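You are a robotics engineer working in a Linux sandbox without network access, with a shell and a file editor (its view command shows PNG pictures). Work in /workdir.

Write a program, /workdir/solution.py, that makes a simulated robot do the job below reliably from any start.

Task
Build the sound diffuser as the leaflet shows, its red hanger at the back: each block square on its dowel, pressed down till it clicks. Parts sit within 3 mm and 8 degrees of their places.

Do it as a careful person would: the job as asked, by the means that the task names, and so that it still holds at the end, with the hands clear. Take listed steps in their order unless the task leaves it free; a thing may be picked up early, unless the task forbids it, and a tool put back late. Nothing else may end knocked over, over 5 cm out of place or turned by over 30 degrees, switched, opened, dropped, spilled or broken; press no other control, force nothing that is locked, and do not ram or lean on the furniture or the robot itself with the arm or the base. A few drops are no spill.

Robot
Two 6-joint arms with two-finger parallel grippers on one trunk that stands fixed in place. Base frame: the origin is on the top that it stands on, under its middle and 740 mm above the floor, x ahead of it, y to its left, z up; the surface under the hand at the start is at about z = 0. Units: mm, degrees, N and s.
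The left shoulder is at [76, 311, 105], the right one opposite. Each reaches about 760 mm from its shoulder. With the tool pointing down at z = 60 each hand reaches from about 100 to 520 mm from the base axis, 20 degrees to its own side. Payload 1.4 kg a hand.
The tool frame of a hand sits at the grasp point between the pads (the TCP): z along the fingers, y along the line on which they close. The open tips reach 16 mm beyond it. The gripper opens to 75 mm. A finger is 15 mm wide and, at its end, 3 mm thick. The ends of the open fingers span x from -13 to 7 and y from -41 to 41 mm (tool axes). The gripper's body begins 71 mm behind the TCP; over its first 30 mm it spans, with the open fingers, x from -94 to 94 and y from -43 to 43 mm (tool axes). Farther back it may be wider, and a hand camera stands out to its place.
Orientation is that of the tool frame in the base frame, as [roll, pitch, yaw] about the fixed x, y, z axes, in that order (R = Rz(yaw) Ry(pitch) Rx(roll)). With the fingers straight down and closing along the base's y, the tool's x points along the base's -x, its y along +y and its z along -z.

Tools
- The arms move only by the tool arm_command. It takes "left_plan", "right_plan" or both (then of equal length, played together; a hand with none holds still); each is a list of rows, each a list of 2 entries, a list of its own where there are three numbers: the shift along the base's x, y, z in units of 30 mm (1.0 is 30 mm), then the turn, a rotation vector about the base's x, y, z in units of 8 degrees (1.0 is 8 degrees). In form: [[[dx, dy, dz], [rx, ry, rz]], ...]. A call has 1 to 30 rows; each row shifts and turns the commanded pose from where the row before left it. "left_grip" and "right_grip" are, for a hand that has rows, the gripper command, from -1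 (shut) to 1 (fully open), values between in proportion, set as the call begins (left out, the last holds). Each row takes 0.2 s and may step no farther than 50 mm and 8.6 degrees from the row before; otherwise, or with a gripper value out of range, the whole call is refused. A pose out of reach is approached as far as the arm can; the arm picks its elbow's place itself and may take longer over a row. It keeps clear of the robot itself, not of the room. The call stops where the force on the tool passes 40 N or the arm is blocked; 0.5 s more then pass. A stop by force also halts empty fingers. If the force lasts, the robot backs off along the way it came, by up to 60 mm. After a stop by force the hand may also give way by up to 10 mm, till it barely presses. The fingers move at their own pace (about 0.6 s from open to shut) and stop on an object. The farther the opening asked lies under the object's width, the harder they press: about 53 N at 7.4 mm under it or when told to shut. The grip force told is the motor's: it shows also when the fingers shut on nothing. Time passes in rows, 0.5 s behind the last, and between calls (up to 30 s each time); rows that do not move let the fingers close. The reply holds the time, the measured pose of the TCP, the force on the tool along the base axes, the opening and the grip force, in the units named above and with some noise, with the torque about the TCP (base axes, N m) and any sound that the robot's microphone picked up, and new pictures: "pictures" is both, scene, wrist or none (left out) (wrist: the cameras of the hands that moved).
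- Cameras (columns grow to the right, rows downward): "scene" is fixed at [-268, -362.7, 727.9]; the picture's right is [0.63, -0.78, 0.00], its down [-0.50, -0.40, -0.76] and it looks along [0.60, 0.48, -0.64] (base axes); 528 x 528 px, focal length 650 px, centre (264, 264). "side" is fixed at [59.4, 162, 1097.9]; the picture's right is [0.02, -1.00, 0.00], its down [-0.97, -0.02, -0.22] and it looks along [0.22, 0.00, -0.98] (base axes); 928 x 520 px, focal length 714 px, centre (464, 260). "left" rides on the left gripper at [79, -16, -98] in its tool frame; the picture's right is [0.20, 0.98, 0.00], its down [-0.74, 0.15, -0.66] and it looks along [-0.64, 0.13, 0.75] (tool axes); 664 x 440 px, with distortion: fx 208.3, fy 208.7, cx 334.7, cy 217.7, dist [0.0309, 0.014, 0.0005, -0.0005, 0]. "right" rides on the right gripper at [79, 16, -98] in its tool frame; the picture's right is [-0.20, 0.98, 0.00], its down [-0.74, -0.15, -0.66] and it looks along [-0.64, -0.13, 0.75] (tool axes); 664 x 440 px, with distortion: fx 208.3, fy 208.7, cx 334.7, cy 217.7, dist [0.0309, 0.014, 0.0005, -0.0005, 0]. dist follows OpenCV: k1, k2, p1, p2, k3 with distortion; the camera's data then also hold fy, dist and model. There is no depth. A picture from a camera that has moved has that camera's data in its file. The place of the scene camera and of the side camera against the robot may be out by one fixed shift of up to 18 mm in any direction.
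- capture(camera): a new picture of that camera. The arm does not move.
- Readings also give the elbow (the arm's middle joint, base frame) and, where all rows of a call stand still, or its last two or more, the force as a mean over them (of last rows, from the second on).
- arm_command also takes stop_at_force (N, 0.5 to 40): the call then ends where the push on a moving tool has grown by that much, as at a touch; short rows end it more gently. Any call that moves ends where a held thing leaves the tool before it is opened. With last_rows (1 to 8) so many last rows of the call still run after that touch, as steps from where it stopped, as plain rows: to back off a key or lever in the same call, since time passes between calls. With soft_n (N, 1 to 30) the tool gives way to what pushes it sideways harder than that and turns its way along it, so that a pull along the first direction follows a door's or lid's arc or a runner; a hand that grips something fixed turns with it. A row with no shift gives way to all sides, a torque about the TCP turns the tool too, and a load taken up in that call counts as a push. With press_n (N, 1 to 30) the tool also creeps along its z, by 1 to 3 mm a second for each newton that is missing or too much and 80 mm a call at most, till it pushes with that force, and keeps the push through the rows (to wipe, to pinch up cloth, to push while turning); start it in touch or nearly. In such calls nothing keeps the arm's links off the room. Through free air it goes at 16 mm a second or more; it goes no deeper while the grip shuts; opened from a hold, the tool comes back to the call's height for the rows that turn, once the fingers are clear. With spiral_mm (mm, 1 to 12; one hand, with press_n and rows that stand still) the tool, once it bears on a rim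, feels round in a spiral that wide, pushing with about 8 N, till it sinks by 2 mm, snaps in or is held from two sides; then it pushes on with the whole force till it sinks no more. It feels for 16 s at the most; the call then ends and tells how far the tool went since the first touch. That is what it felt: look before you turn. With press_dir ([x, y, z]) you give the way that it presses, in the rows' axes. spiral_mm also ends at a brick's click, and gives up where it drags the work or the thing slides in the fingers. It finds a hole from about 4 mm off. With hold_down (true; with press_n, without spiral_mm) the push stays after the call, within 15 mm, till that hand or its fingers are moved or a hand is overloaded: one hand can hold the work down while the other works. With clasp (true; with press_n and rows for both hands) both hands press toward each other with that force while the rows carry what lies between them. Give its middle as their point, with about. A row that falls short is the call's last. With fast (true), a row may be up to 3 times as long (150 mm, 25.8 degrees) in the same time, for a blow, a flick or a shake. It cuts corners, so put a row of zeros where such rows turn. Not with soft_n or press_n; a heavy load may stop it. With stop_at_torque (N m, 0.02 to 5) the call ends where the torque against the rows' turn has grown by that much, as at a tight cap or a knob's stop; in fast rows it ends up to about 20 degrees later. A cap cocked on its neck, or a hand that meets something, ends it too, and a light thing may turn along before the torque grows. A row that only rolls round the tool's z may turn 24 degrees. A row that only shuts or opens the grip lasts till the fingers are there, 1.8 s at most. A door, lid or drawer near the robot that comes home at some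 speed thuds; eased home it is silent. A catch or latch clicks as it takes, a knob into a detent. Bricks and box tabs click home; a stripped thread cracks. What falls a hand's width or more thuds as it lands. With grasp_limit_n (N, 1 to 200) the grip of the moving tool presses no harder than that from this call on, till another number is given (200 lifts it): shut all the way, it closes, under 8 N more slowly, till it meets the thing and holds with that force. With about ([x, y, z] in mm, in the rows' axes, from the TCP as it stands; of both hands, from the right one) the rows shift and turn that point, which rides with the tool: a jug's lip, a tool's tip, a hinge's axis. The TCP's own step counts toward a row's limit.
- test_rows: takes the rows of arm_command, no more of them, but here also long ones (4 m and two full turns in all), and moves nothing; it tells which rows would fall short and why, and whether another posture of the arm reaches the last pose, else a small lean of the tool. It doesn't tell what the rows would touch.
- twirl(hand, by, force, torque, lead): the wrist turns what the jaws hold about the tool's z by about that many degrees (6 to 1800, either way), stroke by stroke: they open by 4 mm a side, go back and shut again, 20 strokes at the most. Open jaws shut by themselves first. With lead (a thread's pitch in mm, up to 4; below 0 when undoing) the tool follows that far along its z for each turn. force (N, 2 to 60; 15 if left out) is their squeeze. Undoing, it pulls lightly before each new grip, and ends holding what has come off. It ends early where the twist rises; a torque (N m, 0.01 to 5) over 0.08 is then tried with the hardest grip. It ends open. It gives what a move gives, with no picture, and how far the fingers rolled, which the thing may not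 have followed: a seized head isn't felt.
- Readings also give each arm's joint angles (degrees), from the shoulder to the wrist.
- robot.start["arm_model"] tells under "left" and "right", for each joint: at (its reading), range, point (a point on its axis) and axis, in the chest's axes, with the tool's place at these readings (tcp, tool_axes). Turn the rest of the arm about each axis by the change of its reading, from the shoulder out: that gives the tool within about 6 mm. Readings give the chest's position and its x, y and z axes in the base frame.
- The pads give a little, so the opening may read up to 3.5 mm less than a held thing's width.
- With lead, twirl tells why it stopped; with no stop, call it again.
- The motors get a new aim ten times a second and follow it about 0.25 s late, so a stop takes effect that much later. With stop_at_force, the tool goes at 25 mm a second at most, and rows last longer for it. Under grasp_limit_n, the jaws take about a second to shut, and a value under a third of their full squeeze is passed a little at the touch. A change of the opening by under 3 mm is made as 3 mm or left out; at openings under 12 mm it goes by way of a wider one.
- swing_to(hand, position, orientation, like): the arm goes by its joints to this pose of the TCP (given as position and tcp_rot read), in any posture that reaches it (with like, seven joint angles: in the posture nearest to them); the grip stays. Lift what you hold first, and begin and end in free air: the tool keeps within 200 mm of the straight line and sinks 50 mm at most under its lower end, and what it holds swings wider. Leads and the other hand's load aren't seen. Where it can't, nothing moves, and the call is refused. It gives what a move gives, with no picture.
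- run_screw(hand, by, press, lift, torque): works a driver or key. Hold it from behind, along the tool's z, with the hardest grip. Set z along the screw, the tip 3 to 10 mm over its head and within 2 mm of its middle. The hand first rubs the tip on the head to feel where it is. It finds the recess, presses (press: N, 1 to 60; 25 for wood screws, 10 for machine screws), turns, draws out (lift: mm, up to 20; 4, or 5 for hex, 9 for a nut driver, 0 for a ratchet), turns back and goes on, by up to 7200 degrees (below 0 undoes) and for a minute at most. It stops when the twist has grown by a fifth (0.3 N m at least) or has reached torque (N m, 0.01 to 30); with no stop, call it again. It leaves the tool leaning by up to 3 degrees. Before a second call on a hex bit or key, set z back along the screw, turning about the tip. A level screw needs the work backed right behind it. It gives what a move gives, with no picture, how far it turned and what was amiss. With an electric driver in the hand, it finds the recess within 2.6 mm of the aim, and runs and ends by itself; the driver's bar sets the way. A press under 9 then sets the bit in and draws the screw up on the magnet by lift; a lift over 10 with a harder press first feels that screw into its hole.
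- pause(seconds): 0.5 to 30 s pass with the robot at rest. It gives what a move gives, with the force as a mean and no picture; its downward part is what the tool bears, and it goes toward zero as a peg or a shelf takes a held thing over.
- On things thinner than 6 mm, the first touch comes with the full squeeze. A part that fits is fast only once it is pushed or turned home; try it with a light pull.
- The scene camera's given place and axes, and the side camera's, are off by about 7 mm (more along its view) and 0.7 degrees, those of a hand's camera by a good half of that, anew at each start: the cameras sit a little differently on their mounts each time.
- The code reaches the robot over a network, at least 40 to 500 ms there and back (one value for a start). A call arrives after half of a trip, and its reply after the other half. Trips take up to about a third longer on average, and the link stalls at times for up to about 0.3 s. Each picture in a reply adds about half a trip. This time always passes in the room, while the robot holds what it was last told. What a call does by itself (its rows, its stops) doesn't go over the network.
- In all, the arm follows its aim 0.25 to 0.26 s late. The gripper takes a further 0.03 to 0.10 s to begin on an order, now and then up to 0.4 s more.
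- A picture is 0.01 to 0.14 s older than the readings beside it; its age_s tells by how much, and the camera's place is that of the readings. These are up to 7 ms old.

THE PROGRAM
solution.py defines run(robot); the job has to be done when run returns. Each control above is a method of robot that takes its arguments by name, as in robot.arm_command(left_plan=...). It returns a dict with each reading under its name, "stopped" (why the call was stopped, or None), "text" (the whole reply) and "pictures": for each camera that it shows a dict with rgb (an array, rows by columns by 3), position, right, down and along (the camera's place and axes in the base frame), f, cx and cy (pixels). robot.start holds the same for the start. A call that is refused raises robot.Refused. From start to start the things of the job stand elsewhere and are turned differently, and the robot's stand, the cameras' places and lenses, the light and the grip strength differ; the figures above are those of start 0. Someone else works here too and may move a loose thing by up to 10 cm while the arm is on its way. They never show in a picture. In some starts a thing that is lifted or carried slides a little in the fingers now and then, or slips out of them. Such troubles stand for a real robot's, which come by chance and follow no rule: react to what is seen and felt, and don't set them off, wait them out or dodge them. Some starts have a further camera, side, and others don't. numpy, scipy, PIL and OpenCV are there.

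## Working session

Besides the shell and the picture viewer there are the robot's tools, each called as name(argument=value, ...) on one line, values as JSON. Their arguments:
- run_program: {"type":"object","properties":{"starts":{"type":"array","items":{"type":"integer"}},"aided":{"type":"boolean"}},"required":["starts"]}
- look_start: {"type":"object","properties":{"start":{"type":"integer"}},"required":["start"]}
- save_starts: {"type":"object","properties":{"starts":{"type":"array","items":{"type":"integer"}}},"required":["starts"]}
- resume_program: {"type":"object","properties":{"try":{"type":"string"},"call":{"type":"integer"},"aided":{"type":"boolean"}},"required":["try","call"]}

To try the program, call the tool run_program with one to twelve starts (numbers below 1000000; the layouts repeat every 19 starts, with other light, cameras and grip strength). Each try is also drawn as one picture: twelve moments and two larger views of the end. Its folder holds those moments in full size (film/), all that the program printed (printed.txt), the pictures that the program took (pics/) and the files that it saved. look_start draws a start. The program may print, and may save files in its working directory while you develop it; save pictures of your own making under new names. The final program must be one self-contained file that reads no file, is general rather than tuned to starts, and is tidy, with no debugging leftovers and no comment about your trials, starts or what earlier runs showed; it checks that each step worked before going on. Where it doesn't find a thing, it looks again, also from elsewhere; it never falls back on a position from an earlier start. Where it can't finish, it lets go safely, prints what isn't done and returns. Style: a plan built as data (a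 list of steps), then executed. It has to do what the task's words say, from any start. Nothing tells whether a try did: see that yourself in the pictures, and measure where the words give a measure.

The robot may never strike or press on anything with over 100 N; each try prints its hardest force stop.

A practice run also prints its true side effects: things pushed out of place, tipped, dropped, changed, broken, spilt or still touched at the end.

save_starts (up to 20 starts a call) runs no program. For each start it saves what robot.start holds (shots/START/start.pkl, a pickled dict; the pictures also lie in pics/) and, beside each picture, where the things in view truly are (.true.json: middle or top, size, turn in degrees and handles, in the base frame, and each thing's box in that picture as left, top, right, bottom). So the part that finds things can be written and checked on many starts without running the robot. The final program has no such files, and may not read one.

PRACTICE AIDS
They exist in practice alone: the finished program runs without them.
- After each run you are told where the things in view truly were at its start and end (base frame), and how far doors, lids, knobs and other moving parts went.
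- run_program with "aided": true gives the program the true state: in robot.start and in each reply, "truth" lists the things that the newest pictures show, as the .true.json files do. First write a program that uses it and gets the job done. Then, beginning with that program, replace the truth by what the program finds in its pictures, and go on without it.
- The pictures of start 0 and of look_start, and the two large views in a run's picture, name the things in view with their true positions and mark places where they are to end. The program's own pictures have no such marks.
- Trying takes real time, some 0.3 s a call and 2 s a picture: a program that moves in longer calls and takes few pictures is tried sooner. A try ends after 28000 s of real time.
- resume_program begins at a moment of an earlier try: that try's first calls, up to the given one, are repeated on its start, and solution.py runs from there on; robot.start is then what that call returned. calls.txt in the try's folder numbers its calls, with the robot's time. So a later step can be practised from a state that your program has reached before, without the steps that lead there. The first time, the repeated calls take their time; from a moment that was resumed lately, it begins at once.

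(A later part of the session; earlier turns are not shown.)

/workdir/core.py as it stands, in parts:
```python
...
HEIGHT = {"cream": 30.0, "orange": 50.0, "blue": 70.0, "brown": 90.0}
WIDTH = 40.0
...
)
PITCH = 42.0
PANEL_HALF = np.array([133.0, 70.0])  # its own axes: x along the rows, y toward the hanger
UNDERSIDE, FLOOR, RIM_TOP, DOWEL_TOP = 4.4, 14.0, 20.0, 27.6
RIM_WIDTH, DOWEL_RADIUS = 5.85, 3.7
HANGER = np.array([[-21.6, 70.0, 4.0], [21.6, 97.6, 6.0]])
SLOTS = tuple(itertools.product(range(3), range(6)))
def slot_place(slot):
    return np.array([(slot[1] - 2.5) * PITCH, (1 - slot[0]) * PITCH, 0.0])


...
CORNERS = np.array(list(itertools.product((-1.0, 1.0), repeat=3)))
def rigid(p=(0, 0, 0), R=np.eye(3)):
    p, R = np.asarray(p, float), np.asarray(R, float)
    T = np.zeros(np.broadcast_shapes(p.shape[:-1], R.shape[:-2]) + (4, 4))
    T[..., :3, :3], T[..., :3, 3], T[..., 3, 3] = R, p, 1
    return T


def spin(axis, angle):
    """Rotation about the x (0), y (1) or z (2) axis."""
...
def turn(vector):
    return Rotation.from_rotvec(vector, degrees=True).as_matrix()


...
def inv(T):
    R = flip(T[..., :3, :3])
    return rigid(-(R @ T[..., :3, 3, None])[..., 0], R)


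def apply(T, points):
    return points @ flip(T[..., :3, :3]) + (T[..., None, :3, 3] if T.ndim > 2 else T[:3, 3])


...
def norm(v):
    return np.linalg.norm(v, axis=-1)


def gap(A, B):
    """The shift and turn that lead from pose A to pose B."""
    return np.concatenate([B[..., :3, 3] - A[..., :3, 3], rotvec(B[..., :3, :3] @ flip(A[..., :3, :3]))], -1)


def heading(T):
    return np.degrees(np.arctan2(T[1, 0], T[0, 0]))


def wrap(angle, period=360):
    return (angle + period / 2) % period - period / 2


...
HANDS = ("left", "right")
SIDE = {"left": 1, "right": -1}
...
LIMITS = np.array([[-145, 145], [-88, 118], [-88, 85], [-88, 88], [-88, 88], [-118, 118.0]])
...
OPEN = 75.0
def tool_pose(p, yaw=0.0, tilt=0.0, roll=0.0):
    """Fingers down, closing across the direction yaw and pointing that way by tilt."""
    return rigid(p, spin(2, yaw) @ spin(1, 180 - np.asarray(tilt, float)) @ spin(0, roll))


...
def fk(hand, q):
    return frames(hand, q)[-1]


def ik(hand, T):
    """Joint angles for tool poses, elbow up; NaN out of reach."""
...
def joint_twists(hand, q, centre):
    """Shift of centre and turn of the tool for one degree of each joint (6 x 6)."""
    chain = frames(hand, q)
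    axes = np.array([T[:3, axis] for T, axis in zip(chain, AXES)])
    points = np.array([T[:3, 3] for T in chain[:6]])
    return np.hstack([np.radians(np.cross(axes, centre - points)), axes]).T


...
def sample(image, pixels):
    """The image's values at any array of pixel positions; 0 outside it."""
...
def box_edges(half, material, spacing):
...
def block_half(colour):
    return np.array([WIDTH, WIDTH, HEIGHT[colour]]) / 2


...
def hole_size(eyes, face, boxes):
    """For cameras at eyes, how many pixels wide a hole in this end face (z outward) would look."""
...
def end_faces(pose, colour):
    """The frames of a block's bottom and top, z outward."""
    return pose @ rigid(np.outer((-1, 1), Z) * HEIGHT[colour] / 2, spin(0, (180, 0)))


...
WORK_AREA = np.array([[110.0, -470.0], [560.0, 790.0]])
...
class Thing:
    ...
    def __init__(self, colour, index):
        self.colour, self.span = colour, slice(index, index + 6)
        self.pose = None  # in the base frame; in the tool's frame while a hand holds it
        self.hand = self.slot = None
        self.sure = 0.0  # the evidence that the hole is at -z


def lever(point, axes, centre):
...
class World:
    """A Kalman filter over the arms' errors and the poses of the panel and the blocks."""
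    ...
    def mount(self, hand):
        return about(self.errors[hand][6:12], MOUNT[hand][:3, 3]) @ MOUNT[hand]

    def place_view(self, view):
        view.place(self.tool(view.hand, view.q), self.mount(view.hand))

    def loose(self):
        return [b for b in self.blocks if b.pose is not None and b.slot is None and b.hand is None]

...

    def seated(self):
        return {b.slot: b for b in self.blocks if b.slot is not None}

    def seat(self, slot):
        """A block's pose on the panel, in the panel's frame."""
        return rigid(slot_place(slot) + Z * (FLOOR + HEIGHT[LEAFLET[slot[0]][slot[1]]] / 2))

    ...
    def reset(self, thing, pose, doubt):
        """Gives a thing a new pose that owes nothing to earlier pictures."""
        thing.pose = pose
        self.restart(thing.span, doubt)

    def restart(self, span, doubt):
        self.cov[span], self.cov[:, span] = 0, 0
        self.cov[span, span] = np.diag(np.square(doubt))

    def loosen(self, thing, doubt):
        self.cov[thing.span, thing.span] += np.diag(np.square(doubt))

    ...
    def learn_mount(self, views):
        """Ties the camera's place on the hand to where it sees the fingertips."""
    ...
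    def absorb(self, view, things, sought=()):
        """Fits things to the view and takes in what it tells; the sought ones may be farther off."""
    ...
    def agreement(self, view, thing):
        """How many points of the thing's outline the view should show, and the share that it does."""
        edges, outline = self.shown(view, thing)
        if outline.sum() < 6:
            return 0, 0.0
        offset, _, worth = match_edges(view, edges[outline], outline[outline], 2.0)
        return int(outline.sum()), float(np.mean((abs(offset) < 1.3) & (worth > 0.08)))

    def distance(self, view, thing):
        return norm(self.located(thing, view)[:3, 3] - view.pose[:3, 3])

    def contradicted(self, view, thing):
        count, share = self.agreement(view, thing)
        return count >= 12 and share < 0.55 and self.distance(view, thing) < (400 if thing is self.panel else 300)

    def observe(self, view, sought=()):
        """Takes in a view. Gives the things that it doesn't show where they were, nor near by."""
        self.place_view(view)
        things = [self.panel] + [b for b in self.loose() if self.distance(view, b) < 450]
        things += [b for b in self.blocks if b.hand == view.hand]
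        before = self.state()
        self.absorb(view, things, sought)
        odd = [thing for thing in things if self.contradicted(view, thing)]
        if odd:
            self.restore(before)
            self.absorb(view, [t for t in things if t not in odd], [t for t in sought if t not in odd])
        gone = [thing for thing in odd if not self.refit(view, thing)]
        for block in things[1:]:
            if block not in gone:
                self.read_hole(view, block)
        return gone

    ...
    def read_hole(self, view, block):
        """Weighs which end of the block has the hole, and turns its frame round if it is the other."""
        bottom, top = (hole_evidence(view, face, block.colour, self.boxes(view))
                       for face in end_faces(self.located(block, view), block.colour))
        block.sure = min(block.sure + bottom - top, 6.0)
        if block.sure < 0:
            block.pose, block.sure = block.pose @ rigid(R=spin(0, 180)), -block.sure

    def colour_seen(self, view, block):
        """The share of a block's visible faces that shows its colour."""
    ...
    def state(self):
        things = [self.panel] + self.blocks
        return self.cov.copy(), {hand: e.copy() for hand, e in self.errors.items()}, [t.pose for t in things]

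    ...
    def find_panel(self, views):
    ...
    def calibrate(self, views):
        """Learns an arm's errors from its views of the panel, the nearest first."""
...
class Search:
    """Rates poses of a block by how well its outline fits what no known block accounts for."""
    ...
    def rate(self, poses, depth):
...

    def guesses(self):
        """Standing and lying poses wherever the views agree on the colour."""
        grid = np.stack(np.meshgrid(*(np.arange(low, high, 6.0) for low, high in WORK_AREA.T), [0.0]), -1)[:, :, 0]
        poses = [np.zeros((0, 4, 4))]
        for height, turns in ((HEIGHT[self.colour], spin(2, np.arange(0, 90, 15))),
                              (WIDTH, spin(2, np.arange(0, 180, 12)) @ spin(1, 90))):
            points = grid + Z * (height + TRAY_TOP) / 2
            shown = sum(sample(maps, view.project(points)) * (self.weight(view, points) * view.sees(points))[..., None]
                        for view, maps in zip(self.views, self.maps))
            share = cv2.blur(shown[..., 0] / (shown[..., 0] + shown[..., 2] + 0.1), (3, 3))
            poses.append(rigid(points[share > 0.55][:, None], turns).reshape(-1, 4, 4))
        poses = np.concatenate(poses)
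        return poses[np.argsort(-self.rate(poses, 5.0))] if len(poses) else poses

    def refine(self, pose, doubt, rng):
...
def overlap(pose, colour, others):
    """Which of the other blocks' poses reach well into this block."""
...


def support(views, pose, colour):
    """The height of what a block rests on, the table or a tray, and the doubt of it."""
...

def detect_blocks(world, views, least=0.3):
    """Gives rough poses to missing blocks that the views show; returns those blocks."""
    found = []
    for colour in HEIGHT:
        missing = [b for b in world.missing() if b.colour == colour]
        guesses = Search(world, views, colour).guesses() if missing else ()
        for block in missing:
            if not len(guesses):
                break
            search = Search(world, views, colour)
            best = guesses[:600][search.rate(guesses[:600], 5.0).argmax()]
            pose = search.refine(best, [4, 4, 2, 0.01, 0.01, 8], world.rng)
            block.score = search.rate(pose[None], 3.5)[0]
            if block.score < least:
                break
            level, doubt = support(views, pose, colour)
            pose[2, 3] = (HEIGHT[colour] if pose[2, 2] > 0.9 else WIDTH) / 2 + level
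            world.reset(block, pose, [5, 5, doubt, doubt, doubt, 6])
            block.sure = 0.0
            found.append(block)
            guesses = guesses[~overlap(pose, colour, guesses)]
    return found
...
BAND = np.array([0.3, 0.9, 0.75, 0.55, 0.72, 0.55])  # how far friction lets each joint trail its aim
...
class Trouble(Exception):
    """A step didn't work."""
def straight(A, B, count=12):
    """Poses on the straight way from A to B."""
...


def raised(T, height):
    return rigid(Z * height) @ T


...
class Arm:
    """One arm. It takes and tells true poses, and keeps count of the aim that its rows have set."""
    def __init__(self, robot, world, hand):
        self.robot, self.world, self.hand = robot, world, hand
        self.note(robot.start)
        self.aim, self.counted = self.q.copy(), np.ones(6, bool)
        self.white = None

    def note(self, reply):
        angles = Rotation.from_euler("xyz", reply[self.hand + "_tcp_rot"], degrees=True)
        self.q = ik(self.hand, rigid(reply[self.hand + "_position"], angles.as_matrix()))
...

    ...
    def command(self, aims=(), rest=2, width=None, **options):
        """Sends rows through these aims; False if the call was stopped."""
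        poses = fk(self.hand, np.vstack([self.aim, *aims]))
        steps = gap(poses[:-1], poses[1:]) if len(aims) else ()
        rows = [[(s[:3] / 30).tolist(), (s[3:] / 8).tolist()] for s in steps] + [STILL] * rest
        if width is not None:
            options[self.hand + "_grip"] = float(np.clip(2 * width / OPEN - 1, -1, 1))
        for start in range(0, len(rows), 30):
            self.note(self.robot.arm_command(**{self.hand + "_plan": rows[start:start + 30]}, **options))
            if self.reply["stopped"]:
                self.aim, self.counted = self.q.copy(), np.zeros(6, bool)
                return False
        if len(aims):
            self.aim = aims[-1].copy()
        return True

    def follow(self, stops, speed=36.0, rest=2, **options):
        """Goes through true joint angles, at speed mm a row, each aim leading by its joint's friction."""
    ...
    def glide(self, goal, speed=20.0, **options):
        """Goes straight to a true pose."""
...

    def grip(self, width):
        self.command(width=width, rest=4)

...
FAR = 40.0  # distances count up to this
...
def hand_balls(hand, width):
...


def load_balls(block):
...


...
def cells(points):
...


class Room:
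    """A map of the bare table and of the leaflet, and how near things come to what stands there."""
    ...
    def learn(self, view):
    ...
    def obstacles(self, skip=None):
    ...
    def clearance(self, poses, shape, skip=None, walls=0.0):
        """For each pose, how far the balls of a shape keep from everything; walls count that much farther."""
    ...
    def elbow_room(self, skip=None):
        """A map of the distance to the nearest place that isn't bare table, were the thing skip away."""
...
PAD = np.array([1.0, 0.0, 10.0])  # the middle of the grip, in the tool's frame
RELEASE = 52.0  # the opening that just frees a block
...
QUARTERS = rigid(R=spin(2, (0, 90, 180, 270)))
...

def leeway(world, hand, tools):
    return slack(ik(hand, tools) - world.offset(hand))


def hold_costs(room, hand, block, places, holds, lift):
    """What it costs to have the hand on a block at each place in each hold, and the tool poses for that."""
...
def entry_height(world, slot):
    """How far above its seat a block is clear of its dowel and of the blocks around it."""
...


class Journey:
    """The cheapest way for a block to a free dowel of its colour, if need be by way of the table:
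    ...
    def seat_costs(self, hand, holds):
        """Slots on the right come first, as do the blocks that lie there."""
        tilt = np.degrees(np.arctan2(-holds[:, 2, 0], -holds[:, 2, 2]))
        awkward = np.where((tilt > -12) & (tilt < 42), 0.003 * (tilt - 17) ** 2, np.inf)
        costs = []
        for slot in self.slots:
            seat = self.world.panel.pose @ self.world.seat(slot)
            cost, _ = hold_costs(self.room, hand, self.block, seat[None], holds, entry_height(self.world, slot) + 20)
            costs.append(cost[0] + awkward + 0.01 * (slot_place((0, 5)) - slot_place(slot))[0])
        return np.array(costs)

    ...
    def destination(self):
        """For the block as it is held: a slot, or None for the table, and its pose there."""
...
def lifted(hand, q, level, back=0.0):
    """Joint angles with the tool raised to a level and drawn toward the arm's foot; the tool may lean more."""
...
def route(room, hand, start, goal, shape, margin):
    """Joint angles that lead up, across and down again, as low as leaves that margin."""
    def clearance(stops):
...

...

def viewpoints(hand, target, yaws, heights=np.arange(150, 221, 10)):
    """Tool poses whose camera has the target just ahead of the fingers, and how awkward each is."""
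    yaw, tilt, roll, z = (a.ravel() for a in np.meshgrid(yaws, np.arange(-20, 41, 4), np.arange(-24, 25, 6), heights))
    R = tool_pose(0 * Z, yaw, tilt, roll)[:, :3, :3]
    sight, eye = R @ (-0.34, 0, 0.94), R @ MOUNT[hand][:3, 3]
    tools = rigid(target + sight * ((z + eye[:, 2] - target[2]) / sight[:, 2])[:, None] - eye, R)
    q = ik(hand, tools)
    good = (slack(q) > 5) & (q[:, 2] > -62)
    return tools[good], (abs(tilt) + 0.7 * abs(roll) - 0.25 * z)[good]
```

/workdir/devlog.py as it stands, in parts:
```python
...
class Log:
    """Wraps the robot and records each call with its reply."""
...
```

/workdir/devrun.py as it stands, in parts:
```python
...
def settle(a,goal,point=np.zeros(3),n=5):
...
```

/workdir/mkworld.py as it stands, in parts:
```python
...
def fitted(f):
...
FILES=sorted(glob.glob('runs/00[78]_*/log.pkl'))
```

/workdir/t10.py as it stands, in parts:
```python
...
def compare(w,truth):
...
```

```bash
cd /workdir && python3 - <<'EOF'
p='/workdir/src/4_blocks.py';s=open(p).read()
s=s.replace('''    def guesses(self):
        """Standing and lying poses wherever the views agree on the colour."""
        grid = np.stack(np.meshgrid(*(np.arange(low, high, 6.0) for low, high in WORK_AREA.T), [0.0]), -1)[:, :, 0]
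''','''    def guesses(self, room):
        """Standing and lying poses wherever the views agree on the colour, the leaflet's drawings aside."""
        grid = np.stack(np.meshgrid(*(np.arange(low, high, 6.0) for low, high in WORK_AREA.T), [0.0]), -1)[:, :, 0]
        allowed = sample(room.to_leaflet, cells(grid)) > 8
''').replace("points[share > 0.55]","points[allowed & (share > 0.55)]")
a=s.index('def detect_blocks')
s=s[:a]+'''def rivals(pose, colour):
    """The pose, and for a block that is nearly a cube the other ways of resting that look much like it."""
    turns = rigid(R=[np.eye(3), spin(0, 90), spin(1, 90)])
    return pose @ turns[:3 if abs(HEIGHT[colour] - WIDTH) <= 10 else 1]


def detect_blocks(room, views):
    """Gives rough poses to missing blocks that the views show; returns those blocks."""
    world, found = room.world, []
    for colour in HEIGHT:
        missing = [b for b in world.missing() if b.colour == colour]
        guesses = Search(world, views, colour).guesses(room) if missing else ()
        for block in missing:
            if not len(guesses):
                break
            search = Search(world, views, colour)
            best = guesses[:600][search.rate(guesses[:600], 5.0).argmax()]
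            poses = np.array([search.refine(pose, [4, 4, 2, 0.01, 0.01, 8], world.rng) for pose in rivals(best, colour)])
            scores = search.rate(poses, 3.0)
            if scores.max() < 0.3:
                break
            pose = poses[scores.argmax()]
            level, doubt = support(views, pose, colour)
            pose[2, 3] = abs(pose[2, :3]) @ block_half(colour) + level
            world.reset(block, pose @ rigid(R=spin(0, 180 * (pose[2, 2] < -0.5))), [5, 5, doubt, doubt, doubt, 6])
            block.sure = 0.0
            found.append(block)
            guesses = guesses[~overlap(pose, colour, guesses)]
    return found
'''
open(p,'w').write(s)

p='/workdir/src/5_arm.py';s=open(p).read()
s='\n\n'+s
s=s.replace('''STILL = ''','''STIFFNESS = np.radians([80e3, 80e3, 80e3, 10e3, 10e3, 10e3])  # of the joints, N mm a degree
STILL = ''')
s=s.replace('''        self.white = None

''','''        self.white = None
        self.parked = self.clicked = False

''')
s=s.replace('''        poses = fk(self.hand, np.vstack([self.aim, *aims]))
        steps = gap(poses[:-1], poses[1:]) if len(aims) else ()
        rows = [[(s[:3] / 30).tolist(), (s[3:] / 8).tolist()] for s in steps] + [STILL] * rest
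''','''        poses, rows = fk(self.hand, np.vstack([self.aim, *aims])), []
        for step in map(gap, poses, poses[1:]):
            parts = 1 + int(max(norm(step[:3]) / 48, norm(step[3:]) / 8.3))
            rows += [[(step[:3] / 30 / parts).tolist(), (step[3:] / 8 / parts).tolist()]] * parts
        rows += [STILL] * rest
''')
s=s.replace('''            if self.reply["stopped"]:
''','''            self.clicked |= "snap" in str(self.reply.get("heard"))
            if self.reply["stopped"]:
''')
s=s.replace('''    def grip(self, width):
''','''    def settle(self, goal, point=0 * Z, tries=2):
        """Goes to a true pose and makes up for what friction leaves over, as judged at a point of the tool."""
        done = self.glide(goal, rest=3)
        for _ in range(tries):
            error = gap(self.pose @ rigid(point), goal @ rigid(point))
            if not done or (norm(error[:2]) < 0.9 and abs(error[2]) < 2 and norm(error[3:]) < 0.8):
                break
            done = self.follow([ik(self.hand, goal)], rest=3)
        return done

    def press(self, force, point):
        """Leans straight down with about that force at a point of the tool."""
        twists = joint_twists(self.hand, self.joints, apply(self.pose, point))
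        torques = -force * np.degrees(twists[2])
        lead = torques / STIFFNESS + BAND * np.clip(torques / 1500, -1, 1)
        return self.command([np.clip(self.q + lead, LIMITS[:, 0] + 0.3, LIMITS[:, 1] - 0.3)], rest=3)

    def relax(self):
        self.command([self.q])

    def grip(self, width):
''')
open(p,'w').write(s)

p='/workdir/src/3_world.py';s=open(p).read()
s=s.replace('''        self.sure = 0.0  # the evidence that the hole is at -z
''','''        self.sure = 0.0  # the evidence that the hole is at -z
        self.last = None  # where it was when it got lost
''')
s=s.replace('''        return count >= 12 and share < 0.55 and self.distance(view, thing) < (400 if thing is self.panel else 300)
''','''        near = self.distance(view, thing) < (400 if thing is self.panel else 300)
        return near and count >= 12 and share < (0.7 if thing.hand else 0.55)
''')
s=s.replace('''    def seated(self):
''','''    def held(self, hand):
        return next((b for b in self.blocks if b.hand == hand), None)

    def seated(self):
''')
s=s.replace('''    def restart(self, span''','''    def lose(self, thing, where):
        thing.pose, thing.hand, thing.last = None, None, where * (1, 1, 0)

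    def restart(self, span''')
s=s.replace('''        things = [self.panel] + [b for b in self.loose() if self.distance(view, b) < 450]
        things += [b for b in self.blocks if b.hand == view.hand]
        before = self.state()
''','''        blocks = [b for b in self.loose() if self.distance(view, b) < 450] + [b for b in self.blocks if b.hand == view.hand]
        things = blocks + [self.panel] * (self.panel.pose is not None)
        before = self.state()
''').replace('''        for block in things[1:]:
''','''        for block in blocks:
''')
open(p,'w').write(s)

p='/workdir/src/7_plan.py';s=open(p).read()
s=s.replace('''def viewpoints(hand''','''def panel_stroke(room):
    """The hand and the tool poses that turn the panel farthest toward its heading, held by its middle dowels."""
    world, pose = room.world, room.world.panel.pose
    angle = wrap(HEADING - heading(pose))
    angles = np.linspace(0, angle, 2 + int(abs(angle) / 5))
    outline = np.vstack([box_edges(np.r_[PANEL_HALF, 0], "wood", 20.0)[:, :3], CORNERS * np.r_[PANEL_HALF, 0],
                         HANGER.mean(0) + CORNERS * (HANGER[1] - HANGER[0]) / 2]) * (1, 1, 0)
    swept = apply(rigid(R=spin(2, heading(pose) + angles)), outline).reshape(-1, 3)
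    centres = pose[:3, 3] + np.array([(x, y, 0) for x in range(-90, 91, 6) for y in range(-150, 151, 6)])
    space = sample(room.elbow_room(world.panel), cells(centres[:, None] + swept)).min(1)
    centre = centres[np.argmax(np.minimum(space, 14) - 0.02 * norm(centres - pose[:3, 3]) - 0.03 * abs(centres[:, 0] - 295))]
    path = np.concatenate([straight(pose, rigid(centre, pose[:3, :3]), 8)[:-1], rigid(centre, spin(2, heading(pose) + angles))])
    options = []
    for hand, yaw, tilt in itertools.product(HANDS, (90, 270), (12, 4, 22)):
        tools = path @ tool_pose(Z * (FLOOR + 3.5), yaw, tilt) @ rigid((-3, 0, -16))
        spare = np.minimum(leeway(world, hand, tools), leeway(world, hand, raised(tools, 35))) - 3
        clear = room.clearance(tools, hand_balls(hand, 66), world.panel) - 5
        count = np.argmin(np.r_[np.minimum(spare, clear) > 0, False])
        if count:
            options.append((count + 0.02 * min(spare[:count].min(), 10), hand, tools[:count]))
    if not options:
        raise Trouble("the panel is out of reach")
    return max(options, key=lambda option: option[0])[1:]


def viewpoints(hand''')
open(p,'w').write(s)
p='/workdir/src/1_geometry.py';s=open(p).read()
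s=s.replace('''PITCH = 42.0
''','''HEADING = -90.0  # of the panel's rows when its hanger is at the back
PITCH = 42.0
''')
open(p,'w').write(s)
EOF
cat > src/8_builder.py <<'EOF'


# -------------------------------------------------------------------------------------- the job

SURVEY = {  # where each hand's camera looks first, and with what yaw
    "left": (((350, 570), 40), ((280, 470), 0), ((400, 450), 0), ((380, 440), -60), ((370, 380), 70),
             ((290, 260), 10), ((300, 170), -60), ((300, 110), -10)),
    "right": (((370, -320), -30), ((290, -200), 0), ((400, -160), 0), ((380, -180), -65), ((380, -100), 70),
              ((290, -50), 0), ((300, 60), 60), ((290, 100), 15)),
}


def squared(pose, axis):
    """The pose turned the least that lays one of its own axes along this one."""
    own = pose[:3, abs(axis @ pose[:3, :3]).argmax()]
    own = own * np.sign(own @ axis)
    return rigid(pose[:3, 3], turn(np.degrees(np.cross(own, axis))) @ pose[:3, :3])


class Builder:
    def __init__(self, robot):
        self.robot, self.world = robot, World()
        self.room = Room(self.world)
        self.arms = {hand: Arm(robot, self.world, hand) for hand in HANDS}

    # Moving

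    def check(self, arm, done):
        if not done:
            raise Trouble(f"the {arm.hand} arm was stopped: {arm.reply['stopped']}")

    def shape(self, hand, width=0):
        block, balls = self.world.held(hand), hand_balls(hand, max(width, self.arms[hand].width))
        return np.vstack([balls, load_balls(block)]) if block else balls

    def travel(self, arm, goal, width=None):
        """Takes an arm to these joint angles by a clear way."""
        margin = 33 if self.world.held(arm.hand) else 25
        stops = route(self.room, arm.hand, arm.joints, goal, self.shape(arm.hand, width or 0), margin)
        arm.parked = False
        self.check(arm, arm.follow(stops, rest=3, width=width))

    def hover(self, arm, tool, height, width=None):
        self.travel(arm, lifted(arm.hand, ik(arm.hand, tool), tool[2, 3] + height), width)

    def rise(self, arm, height):
        q, z = arm.joints, arm.pose[2, 3]
        self.check(arm, arm.follow([lifted(arm.hand, q, z + step) for step in np.linspace(0, height, 5)[1:]], 16, rest=1))

    def park(self, arm):
        if not arm.parked:
            side = SIDE[arm.hand]
            self.travel(arm, ik(arm.hand, tool_pose((220, 450 * side, 175), 30 * side, 10)))
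            arm.parked = True

    def use(self, hand):
        """This hand's arm, with the other out of its way."""
        for other in self.arms.values():
            if other.hand != hand:
                self.park(other)
        return self.arms[hand]

    def opening(self, hand, tool, block):
        """As wide an opening as the things around a block allow."""
        widths = (64.0, 58.0, RELEASE)
        clear = [self.room.clearance(tool[None], hand_balls(hand, width), block)[0] for width in widths]
        return next(width for width, c in zip(widths, clear) if c >= min(8, clear[-1] - 0.5))

    # Looking

    def look(self, arm, sought=()):
        """Takes a picture and learns from it; things that have gone from their places count as lost."""
        world, view = self.world, arm.look()
        world.loosen(world.panel, [0.3, 0.3, 0, 0, 0, 0.1])
        for thing in world.observe(view, sought):
            if thing is world.panel or (thing.hand is None and world.colour_seen(view, thing) < 0.6):
                world.lose(thing, thing.pose[:3, 3])
        self.room.learn(view)
        return view

    def look_closely(self, arm, sought=()):
        """A look on which the next move relies."""
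        view = self.look(arm, sought)
        if self.lost():
            raise Trouble("something isn't where it was")
        return view

    def lost(self):
        return [t for t in [self.world.panel] + self.world.blocks if t.pose is None and t.last is not None]

    def look_at(self, target, yaws, worth=None, heights=np.arange(150, 221, 10), hands=HANDS):
        """Looks at a point from the best clear place that a hand reaches; None if there is none."""
        options = []
        for hand in hands:
            tools, cost = viewpoints(hand, target, yaws, heights)
            if len(tools):
                cost = cost + 25 * self.arms[hand].parked + (0 if worth is None else -worth(tools @ self.world.mount(hand)))
                order = np.argsort(cost)[:400]
                clear = self.room.clearance(tools[order], self.shape(hand), walls=10) > 28
                options += [(cost[i], hand, tools[i]) for i in order[clear][:1]]
        if not options:
            return None
        _, hand, tool = min(options, key=lambda option: option[0])
        self.travel(self.use(hand), ik(hand, tool))
        return self.look(self.arms[hand])

    def find(self, views):
        """Finds what is missing in these views."""
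        world = self.world
        if world.panel.pose is None and not world.find_panel(views):
            return
        if detect_blocks(self.room, views):
            for view in sorted(views, key=lambda v: norm(v.pose[:2, 3] - world.panel.pose[:2, 3])):
                world.absorb(view, [world.panel] + [b for b in world.loose() if world.distance(view, b) < 450])
            for view, block in itertools.product(views, world.loose()):
                world.read_hole(view, block)

    def search(self, targets, yaws, batch):
        """Looks at targets from several sides until nothing is missing."""
        views = []
        for i, (yaw, target) in enumerate(itertools.product(yaws, targets), 1):
            views += filter(None, [self.look_at(np.r_[target[:2], 10], yaw + np.array((-15, 0, 15)))])
            if views and i % batch == 0:
                self.find(views[-8:])
                if self.world.panel.pose is not None and not self.world.missing():
                    return

    def search_all(self):
        self.search([(x, y) for y in range(640, -400, -170) for x in (220, 400)], (25, -35), 7)

    def regain(self):
        """Finds again what has been lost, first near where it was."""
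        for thing in self.lost():
            if thing.pose is None:
                self.search([thing.last], (0, -60, 60, -100, 100, 30), 2)
        if self.lost():
            self.search_all()
        if self.world.panel.pose is None:
            raise Trouble("the panel is nowhere to be seen")
        for thing in [self.world.panel] + self.world.blocks:
            thing.last = None

    def peek(self, block):
        """Looks at the ends of a lying block to learn where its hole is."""
        for yaws in (np.arange(-120, 121, 30), np.arange(-105, 106, 30)):
            if block.pose is None or block.sure >= 2 or block.pose[2, 2] > 0.7:
                return
            boxes = self.room.obstacles(block)
            faces = end_faces(block.pose, block.colour)
            self.look_at(block.pose[:3, 3], yaws,
                         lambda eyes: 30 * np.max([hole_size(eyes[:, :3, 3], face, boxes) for face in faces], 0),
                         np.arange(60, 181, 30))

    # Handling a block

    def pick(self, block, hand, tool):
        """Picks a block up; False if a closer look has changed the plan."""
        world, arm = self.world, self.use(hand)
        hold = inv(block.pose) @ tool
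        self.hover(arm, tool, 50, self.opening(hand, tool, block))
        world.loosen(block, [1, 1, 0, 0, 0, 1])
        count, share = world.agreement(self.look_closely(arm, [block]), block)
        if count >= 10 and share < 0.65:
            world.lose(block, block.pose[:3, 3])
            raise Trouble(f"the {block.colour} block doesn't rest as it seemed to")
        change, tool = gap(tool, block.pose @ hold), block.pose @ hold
        if (norm(change) > 12 or leeway(world, hand, tool) < 1.5
                or self.room.clearance(tool[None], hand_balls(hand, RELEASE), block)[0] < 0):
            return False
        self.check(arm, arm.settle(raised(tool, 30), PAD, 1) and arm.glide(tool, 12, rest=3))
        if arm.pose[2, 3] - tool[2, 3] > 7:
            world.lose(block, block.pose[:3, 3])
            raise Trouble("the fingers met something on their way down")
        self.check(arm, arm.settle(tool, PAD, 1))
        arm.grip(0)
        if abs(arm.width - WIDTH + 1) > 3:
            arm.grip(max(arm.width + 10, RELEASE))
            world.lose(block, block.pose[:3, 3])
            raise Trouble(f"the fingers didn't close on the {block.colour} block")
        held = squared(inv(arm.pose) @ block.pose, Y)
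        held[1, 3] = 0
        world.reset(block, held, [1.5, 0.4, 1.5, 0.6, 2, 0.6])
        block.hand = hand
        self.rise(arm, 30)
        return True

    def tool_for(self, block, place, lift):
        """The best pose of the tool that has the block, as it is held, at this place."""
        cost, tools = hold_costs(self.room, block.hand, block, place[None], inv(block.pose)[None], lift)
        return tools[0, 0] if np.isfinite(cost[0, 0]) else None

    def look_at_load(self, arm, block):
        self.world.loosen(block, [1.5, 0, 1.5, 0, 2, 0])
        return self.look_closely(arm, [block])

    def release(self, arm, block):
        arm.relax()
        arm.grip(self.opening(arm.hand, arm.pose, block))
        block.hand = None

    def put_down(self, block, place):
        """Sets a block on the table; False if a closer look has changed the plan."""
        world, arm = self.world, self.use(block.hand)
        self.hover(arm, self.tool_for(block, place, 30), 40)
        before = block.pose
        self.look_at_load(arm, block)
        tool = self.tool_for(block, place, 30)
        if tool is None or norm(gap(before, block.pose)) > 12:
            return False
        tool = min(place @ QUARTERS @ inv(block.pose), key=lambda T: norm(gap(T, arm.pose)))
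        self.check(arm, arm.settle(raised(tool, 14), PAD, 1) and arm.glide(raised(tool, -4), 6, rest=3))
        if arm.pose[2, 3] - tool[2, 3] > 5:
            raise Trouble("something is in the way on the table")
        pose = squared(arm.pose @ block.pose, Z)
        pose[2, 3] = place[2, 3]
        self.release(arm, block)
        world.reset(block, pose, [2.5, 2.5, 0.4, 0.3, 0.3, 3])
        self.rise(arm, 45)
        return True

    def insert(self, block, slot):
        """Sets a block on its dowel and presses it home; False if a closer look has changed the plan."""
        world, arm = self.world, self.use(block.hand)
        entry = entry_height(world, slot)
        self.hover(arm, self.tool_for(block, world.panel.pose @ world.seat(slot), entry + 20), entry + 28)
        self.look_at_load(arm, block)

        def over_seat(height):
            tools = raised(world.panel.pose @ world.seat(slot) @ QUARTERS @ inv(block.pose), height)
            return min(tools, key=lambda T: norm(gap(T, arm.pose)))

        def fits():
            return (norm(gap(over_seat(entry + 28), arm.pose)) < 30 and tilt_of(inv(block.pose)) < 48
                    and leeway(world, arm.hand, np.array([over_seat(0), over_seat(entry + 12)])).min() > 1
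                    and self.room.clearance(over_seat(0)[None], hand_balls(arm.hand, RELEASE))[0] > 0)

        def foot():
            return apply(block.pose, -Z * HEIGHT[block.colour] / 2)

        def height():
            return apply(arm.pose, foot())[2] - apply(over_seat(0), foot())[2]

        if not fits():
            return False
        for attempt in range(3):
            self.check(arm, arm.settle(over_seat(entry + 9), foot(), 1))
            self.look_at_load(arm, block)
            if not fits():
                self.rise(arm, 20)
                return False
            self.check(arm, arm.settle(over_seat(entry + 6), foot()))
            if self.lower(arm, over_seat, height, feel=attempt > 0):
                break
            self.check(arm, arm.glide(raised(arm.pose, entry + 9 - height()), 12))
        else:
            raise Trouble(f"the {block.colour} block doesn't go onto its dowel")
        for force in (10, 16, 22, 28, 34, 39, 44):
            if arm.clicked or not arm.press(force, foot()) or height() < -8:
                break
        if not arm.clicked and arm.width < WIDTH - 5:
            raise Trouble("the block has left the fingers")
        self.release(arm, block)
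        block.slot, block.pose, block.home = slot, None, arm.clicked
        world.loosen(world.panel, [1, 1, 0, 0, 0, 0.4])
        self.rise(arm, 45)
        return True

    def lower(self, arm, over_seat, height, feel):
        """Lowers the block between its neighbours onto the dowel; False if it comes to rest on an edge."""
        arm.clicked, aside = False, np.eye(4)
        for _ in range(16):
            level = max(height() - 13, -4)
            self.check(arm, arm.glide(aside @ over_seat(level), 7))
            if height() < 5 or arm.clicked:
                return True
            if height() > level + 6.5:
                if not feel:
                    return False
                before = height()
                arm.command(rest=3, press_n=12, press_dir=[0, 0, -1], spiral_mm=5)
                if height() > before - 2.5:
                    return False
                aside = rigid(gap(over_seat(0), arm.pose)[:3] * (1, 1, 0))
        return False

    def press_home(self, block):
        """Presses a block that sits on its dowel with the shut fingertips, until it clicks."""
        world, tip = self.world, np.array([3.0, 0, 16])
        holds = tool_pose(Z * HEIGHT[block.colour] / 2, 0, np.array([10, 20, 30])) @ rigid(-tip)

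        def best(hand):
            cost, tools = hold_costs(self.room, hand, None, (world.panel.pose @ world.seat(block.slot))[None],
                                     raised(holds, 6), 30)
            return cost.min(), hand, raised(tools[0, cost.argmin()], -6)

        cost, hand, tool = min(map(best, HANDS), key=lambda option: option[0])
        if np.isinf(cost):
            raise Trouble("a block that hasn't clicked is out of reach")
        arm, on_panel = self.use(hand), inv(world.panel.pose) @ tool
        self.hover(arm, tool, 45, 0)
        self.look_closely(arm)
        tool, arm.clicked = world.panel.pose @ on_panel, False
        self.check(arm, arm.settle(raised(tool, 18), tip) and arm.glide(raised(tool, -3), 6))
        for force in (10, 18, 26, 33, 39, 44):
            if arm.clicked or not arm.press(force, tip):
                break
        arm.relax()
        block.home = True
        if not arm.clicked:
            print(f"No click was heard from the {block.colour} block at {block.slot}, even under the full push.")
        self.rise(arm, 40)

    def recover(self):
        """After trouble: notes what has left the fingers and lifts the hands clear."""
        for arm in self.arms.values():
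            if arm.parked:
                continue
            arm.relax()
            block = self.world.held(arm.hand)
            if block and arm.width < WIDTH - 8:
                self.world.lose(block, (arm.pose @ block.pose)[:3, 3])
            if self.room.clearance(arm.pose[None], self.shape(arm.hand))[0] < FAR or arm.pose[2, 3] < 130:
                arm.follow([lifted(arm.hand, arm.joints, arm.pose[2, 3] + step) for step in (15, 30, 50, 70)], 16)

    # The steps of the plan; each tells whether it is done

    def survey(self):
        world, views = self.world, {hand: [] for hand in HANDS}
        for arm in self.arms.values():
            arm.glide(tool_pose(arm.pose[:3, 3] + 45 * Z, 0, 8), width=OPEN)
        for hand, arm in self.arms.items():
            for target, yaw in SURVEY[hand]:
                tools, cost = viewpoints(hand, np.r_[target, 0], [yaw])
                arm.follow([ik(hand, tools[cost.argmin()])], rest=3)
                views[hand].append(arm.look())
            world.learn_mount(views[hand])
            if world.panel.pose is not None or world.find_panel(views[hand]):
                world.calibrate(views[hand])
                for view in views[hand]:
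                    world.place_view(view)
                    self.room.learn(view)
            self.park(arm)
        self.find(views["left"] + views["right"])
        if world.panel.pose is None or world.missing():
            self.search_all()
        return world.panel.pose is not None

    def turn_panel(self):
        world, panel = self.world, self.world.panel
        if abs(wrap(heading(panel.pose) - HEADING)) < 4:
            return True
        hand, tools = panel_stroke(self.room)
        arm = self.use(hand)
        self.hover(arm, tools[0], 50, 66)
        self.look_closely(arm)
        same, closer = panel_stroke(self.room)
        if same != hand or norm(gap(tools[0], closer[0])) > 25:
            return False
        self.check(arm, arm.settle(raised(closer[0], 22), PAD, 1) and arm.settle(closer[0], PAD))
        arm.grip(0)
        hold, gripped = inv(arm.pose) @ panel.pose, abs(arm.width - PITCH - 2 * DOWEL_RADIUS) < 3
        if gripped:
            try:
                self.check(arm, arm.glide(raised(closer[0], 12), 6) and arm.follow(ik(hand, raised(closer, 12)), 14)
                           and arm.glide(closer[-1], 5))
            finally:
                moved = arm.pose @ hold
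                world.reset(panel, rigid(moved[:3, 3] * (1, 1, 0) + Z * panel.pose[2, 3], spin(2, heading(moved))),
                            [4, 4, 0.2, 0.05, 0.05, 5])
                arm.grip(66)
        else:
            arm.grip(66)
        self.rise(arm, 110)
        self.look_closely(arm, [panel])
        return False

    def set_blocks(self, colour):
        world = self.world
        blocks = [b for b in world.blocks if b.colour == colour]
        for block in blocks:
            if block.slot is not None and not block.home:
                self.press_home(block)
        for block in blocks:
            if block.hand:
                self.bring(Journey(self.room, block))
                return False
        if all(block.slot is not None for block in blocks):
            return True
        for block in sorted((b for b in world.loose() if b.colour == colour), key=lambda b: b.pose[1, 3]):
            self.peek(block)
            if self.lost():
                return False
            journey = Journey(self.room, block)
            cost, hand, tool = journey.pick()
            if np.isfinite(cost):
                if self.pick(block, hand, tool):
                    self.bring(journey)
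                return False
        if any(block.colour == colour for block in world.missing()):
            self.search_all()
        raise Trouble(f"no {colour} block can be picked up")

    def bring(self, journey):
        slot, place = journey.destination()
        if slot is None:
            self.put_down(journey.block, place)
        else:
            self.insert(journey.block, slot)

    def inspect(self):
        world = self.world
        for yaw in (-30, 30):
            view = self.look_at(world.panel.pose[:3, 3] + 40 * Z, [yaw - 15, yaw, yaw + 15], heights=np.arange(170, 251, 10))
            if self.lost():
                return False
            for block in world.seated().values() if view else ():
                if world.colour_seen(view, block) < 0.3:
                    print(f"The {block.colour} block doesn't show at {block.slot}.")
        return True

    def finish(self):
        for arm in self.arms.values():
            self.park(arm)
        return True

    def carry_out(self, step, *args, patience=40):
        """Works at a step until it is done; False if troubles keep it from getting on."""
        progress, effort = len(self.world.seated()), 0
        while effort < patience:
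            try:
                if self.lost():
                    self.regain()
                if step(self, *args):
                    return True
                effort += 1
            except (Trouble, self.robot.Refused) as trouble:
                print(f"{step.__name__}: {trouble}")
                effort += 4
                self.recover()
            if len(self.world.seated()) > progress:
                progress, effort = len(self.world.seated()), 0
        return False


PLAN = (
    ("finding the panel and the blocks", Builder.survey),
    ("turning the hanger to the back", Builder.turn_panel),
    *((f"setting the {colour} blocks", Builder.set_blocks, colour) for colour in ("cream", "orange", "blue", "brown")),
    ("looking the work over", Builder.inspect),
)


def run(robot):
    builder = Builder(robot)
    for number, (_, step, *args) in enumerate(PLAN):
        if not builder.carry_out(step, *args):
            print("Not done:", "; ".join(name for name, *_ in PLAN[number:]))
            break
    else:
        print("The diffuser is built.")
    builder.carry_out(Builder.finish)
EOF
python3 - <<'EOF'
p='/workdir/src/7_plan.py';s=open(p).read()
s=s.replace('''def leeway(''','''def tilt_of(holds):
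    return np.degrees(np.arccos(np.clip(-holds[..., 2, 2], -1, 1)))


def leeway(''')
s=s.replace('''        tilt = np.degrees(np.arctan2(-holds[:, 2, 0], -holds[:, 2, 2]))
''','''        tilt = tilt_of(holds) * np.sign(-holds[:, 2, 0])
''')
open(p,'w').write(s)
p='/workdir/src/3_world.py';s=open(p).read()
s=s.replace('''        self.hand = self.slot = None
''','''        self.hand = self.slot = None
        self.home = False  # pressed down on its dowel
''')
open(p,'w').write(s)
EOF
cat > devwrap.py <<'EOF'
# dev instrumentation: appended after core for development runs
import sys,time,pickle,functools
sys.path.insert(0,'/workdir')
from devlog import Log
np.set_printoptions(precision=1,suppress=True,linewidth=220)
_f=None;_robot=None;_B=None
def dlog(*a):
    print(f'[{_robot.n}]',*a,file=_f,flush=True)
def _d(x):
    if isinstance(x,Thing):
        p=x.pose;return f"{x.colour}#{(x.span.start-42)//6}"+('' if p is None else f"{'(hand)' if x.hand else '|' if p[2,2]>.7 else '_'}{p[:3,3]}s{x.sure:.1f}")
    if isinstance(x,Arm):return x.hand
    if isinstance(x,np.ndarray) and x.shape==(4,4):return f"T{x[:3,3]}t{np.degrees(np.arctan2(-x[2,0],-x[2,2])):.0f}y{heading(x@rigid(R=spin(1,180))):.0f}"
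    if isinstance(x,(list,tuple)):return '('+' '.join(_d(i) for i in x)+')' if len(x)<7 else f'<{len(x)}>'
    if isinstance(x,(View,Journey)) or callable(x):return ''
    return str(x)[:40]
def _trace(cls,name):
    f=getattr(cls,name)
    @functools.wraps(f)
    def g(self,*a,**k):
        dlog(name,*map(_d,a))
        try:r=f(self,*a,**k)
        except Trouble as e:dlog('  !!',name,e);raise
        if r is False and name in('pick','insert','put_down','lower'):dlog('  !!',name,'-> False')
        return r
    setattr(cls,name,g)
for n in 'pick put_down insert press_home recover regain search find lower'.split():_trace(Builder,n)
_obs=World.observe
def _observe(self,view,sought=()):
    was={t:t.pose for t in [self.panel]+self.blocks if t.pose is not None}
    gone=_obs(self,view,sought)
    s=''
    for t in dict.fromkeys([self.panel,*sought,*gone]):
        if t.pose is not None:
            c,sh=self.agreement(view,t);s+=f' {t.colour}:{c}/{sh:.2f}{gap(was[t],t.pose)}'
    dlog('    look',view.hand,s,'GONE '+' '.join(map(_d,gone)) if gone else '')
    _robot.note(state=(self.errors,[(t.colour,t.pose,t.hand,t.slot,t.sure) for t in [self.panel]+self.blocks]),n=_robot.n)
    return gone
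World.observe=_observe
_cmd=Arm.command
def _command(self,*a,**k):
    r=_cmd(self,*a,**k);rp=self.reply;b=self.world.held(self.hand)
    F=np.array(rp[self.hand+'_wrist_force']);s=''
    fr=sys._getframe(1)
    names=[]
    while fr:names.append(fr.f_code.co_name);fr=fr.f_back
    if b and 'insert' in names and 'hover' not in names and self.world.panel.pose is not None:
        P=inv(self.world.panel.pose)@self.pose@b.pose;ft=apply(P,-Z*HEIGHT[b.colour]/2);sl=min(SLOTS,key=lambda s:norm(slot_place(s)-ft))
        s=f" foot{ft-slot_place(sl)-Z*FLOOR} lean{np.degrees(P[:2,2])} yaw{wrap(heading(P),90):.1f}"
    if s or rp['stopped'] or rp.get('heard') or norm(F)>9:dlog('      cmd',[n for n in names if n not in('follow','glide','g')][0],s,'F',F,'w',self.width,rp.get('heard') or '',(rp['stopped'] or '')[:150])
    return r
Arm.command=_command
_init=Builder.__init__
def _i(self,robot):
    global _B;_B=self;_init(self,robot)
Builder.__init__=_i
_run=run
def run(robot):
    global _f,_robot
    _f=open('trace.txt','w');_robot=Log(robot);t=time.process_time()
    try:_run(_robot)
    finally:
        w=_B.world
        print('calls',_robot.n,'cpu',round(time.process_time()-t),'seated',len(w.seated()),'home',sum(b.home for b in w.blocks),'heading',None if w.panel.pose is None else round(heading(w.panel.pose),1))
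EOF
cat > dev.sh <<'EOF'
cd /workdir && python3 build.py && (echo 'import os;os.environ["OMP_NUM_THREADS"]=os.environ["OPENBLAS_NUM_THREADS"]="1"'; cat core.py devwrap.py) > solution.py && python3 -c "import solution" && python3 -m pyflakes core.py 2>/dev/null
EOF
bash dev.sh; cat > t25.py <<'EOF'
from mkworld import *
for f in FILES:
    L,V,w=fitted(f);room=Room(w)
    for v in V:w.observe(v);room.learn(v)
    t=time.time();h,T=panel_stroke(room);P=T[-1]@inv(T[0])@w.panel.pose
    print(f,w.panel.pose[:2,3],round(heading(w.panel.pose)),'->',h,len(T),P[:2,3],round(heading(P)),round(time.time()-t,1))
    for b in w.blocks:b.pose=None
    t=time.time();found=detect_blocks(room,V)
    for v in V:w.absorb(v,[w.panel]+w.loose())
    from t10 import compare
    print('   ',len(found),compare(w,L[0][2]['truth']),round(time.time()-t,1))
EOF
python3 t25.py
```

```text
runs/007_start0/log.pkl [279.5 182.1] -91 -> left 10 [291.5 176.1] -90 0.0
    18 br|(8,-2,-1) br|(-3,-6,0) br|(6,-3,-1) br|(-4,-6,-0) br|(4,-4,-0) bl_(-6,-7,-1) bl_(9,1,-2) bl|(-3,-5,1) bl|(6,-2,0) or|(-4,-5,0) or_(4,-3,0) or|(-6,-5,0) or_(6,3,-1) cr|(-4,-3,1) cr|(4,-1,0) 10.4
runs/008_start1/log.pkl [262.  292.6] -180 -> left 27 [262.  226.6] -90 0.1
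    18 br|(1,0,-1) br|(-5,-4,0) br|(-1,-1,-0) br|(-5,-5,0) br|(-2,-2,0) bl|(-6,-6,-0) bl_(2,3,-2) bl|(-6,-3,0) bl|(-1,0,-0) or_(-7,-4,0) or|(-2,-1,1) or_(-9,-6,-0) or_(-1,2,-0) cr|(-7,-2,0) cr|(-2,0,0) 10.4
runs/008_start14/log.pkl [308.3 118.4] 173 -> left 29 [278.3 130.4] -90 0.1
    18 br_(5,2,-1) br|(4,-2,0) br_(4,0,-0) br|(3,-2,-0) br|(14,-1,-3) bl|(4,-3,-1) bl_(4,2,-0) bl|(3,-2,1) bl_(4,-0,0) or|(3,-3,0) or|(4,-1,1) or_(3,-4,0) or_(2,7,0) cr|(3,-2,1) cr|(3,-0,1) 9.4
runs/008_start16/log.pkl [297.8 182.5] -1 -> left 27 [279.8 242.5] -90 0.1
    18 br_(-21,13,-0) br|(7,13,0) br|(-17,14,-0) br|(11,13,0) br|(-14,14,0) bl_(17,5,0) bl_(-24,14,-2) bl|(7,9,0) bl_(-18,11,-0) or|(11,9,0) or|(-14,10,0) or|(14,9,0) or|(-21,8,-0) cr|(6,6,1) cr|(-18,7,0) 10.6
runs/008_start4/log.pkl [258.9 128.9] -172 -> left 26 [234.9  86.9] -90 0.1
    18 br_(-9,5,-1) br|(-7,1,-0) br|(-9,4,-0) br|(-6,0,-1) br|(-9,3,-0) bl_(-5,-1,-1) bl_(-10,4,-1) bl|(-7,1,0) bl|(-9,3,-0) or|(-7,-0,-0) or|(-9,3,0) or_(-6,-3,-1) or|(-10,3,0) cr|(-8,1,0) cr|(-10,3,0) 9.1
runs/008_start7/log.pkl [293.4 184. ] 31 -> left 28 [275.4 190. ] -61 0.2
    18 br|(-7,12,-0) br|(4,9,0) br_(-6,11,-1) br|(6,8,-0) br|(-5,10,0) bl_(7,7,-1) bl_(-9,13,-2) bl_(3,7,0) bl_(-6,10,-0) or|(5,7,0) or|(-5,9,0) or_(7,3,1) or_(-10,12,-2) cr|(3,6,1) cr|(-7,8,0) 11.0
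```

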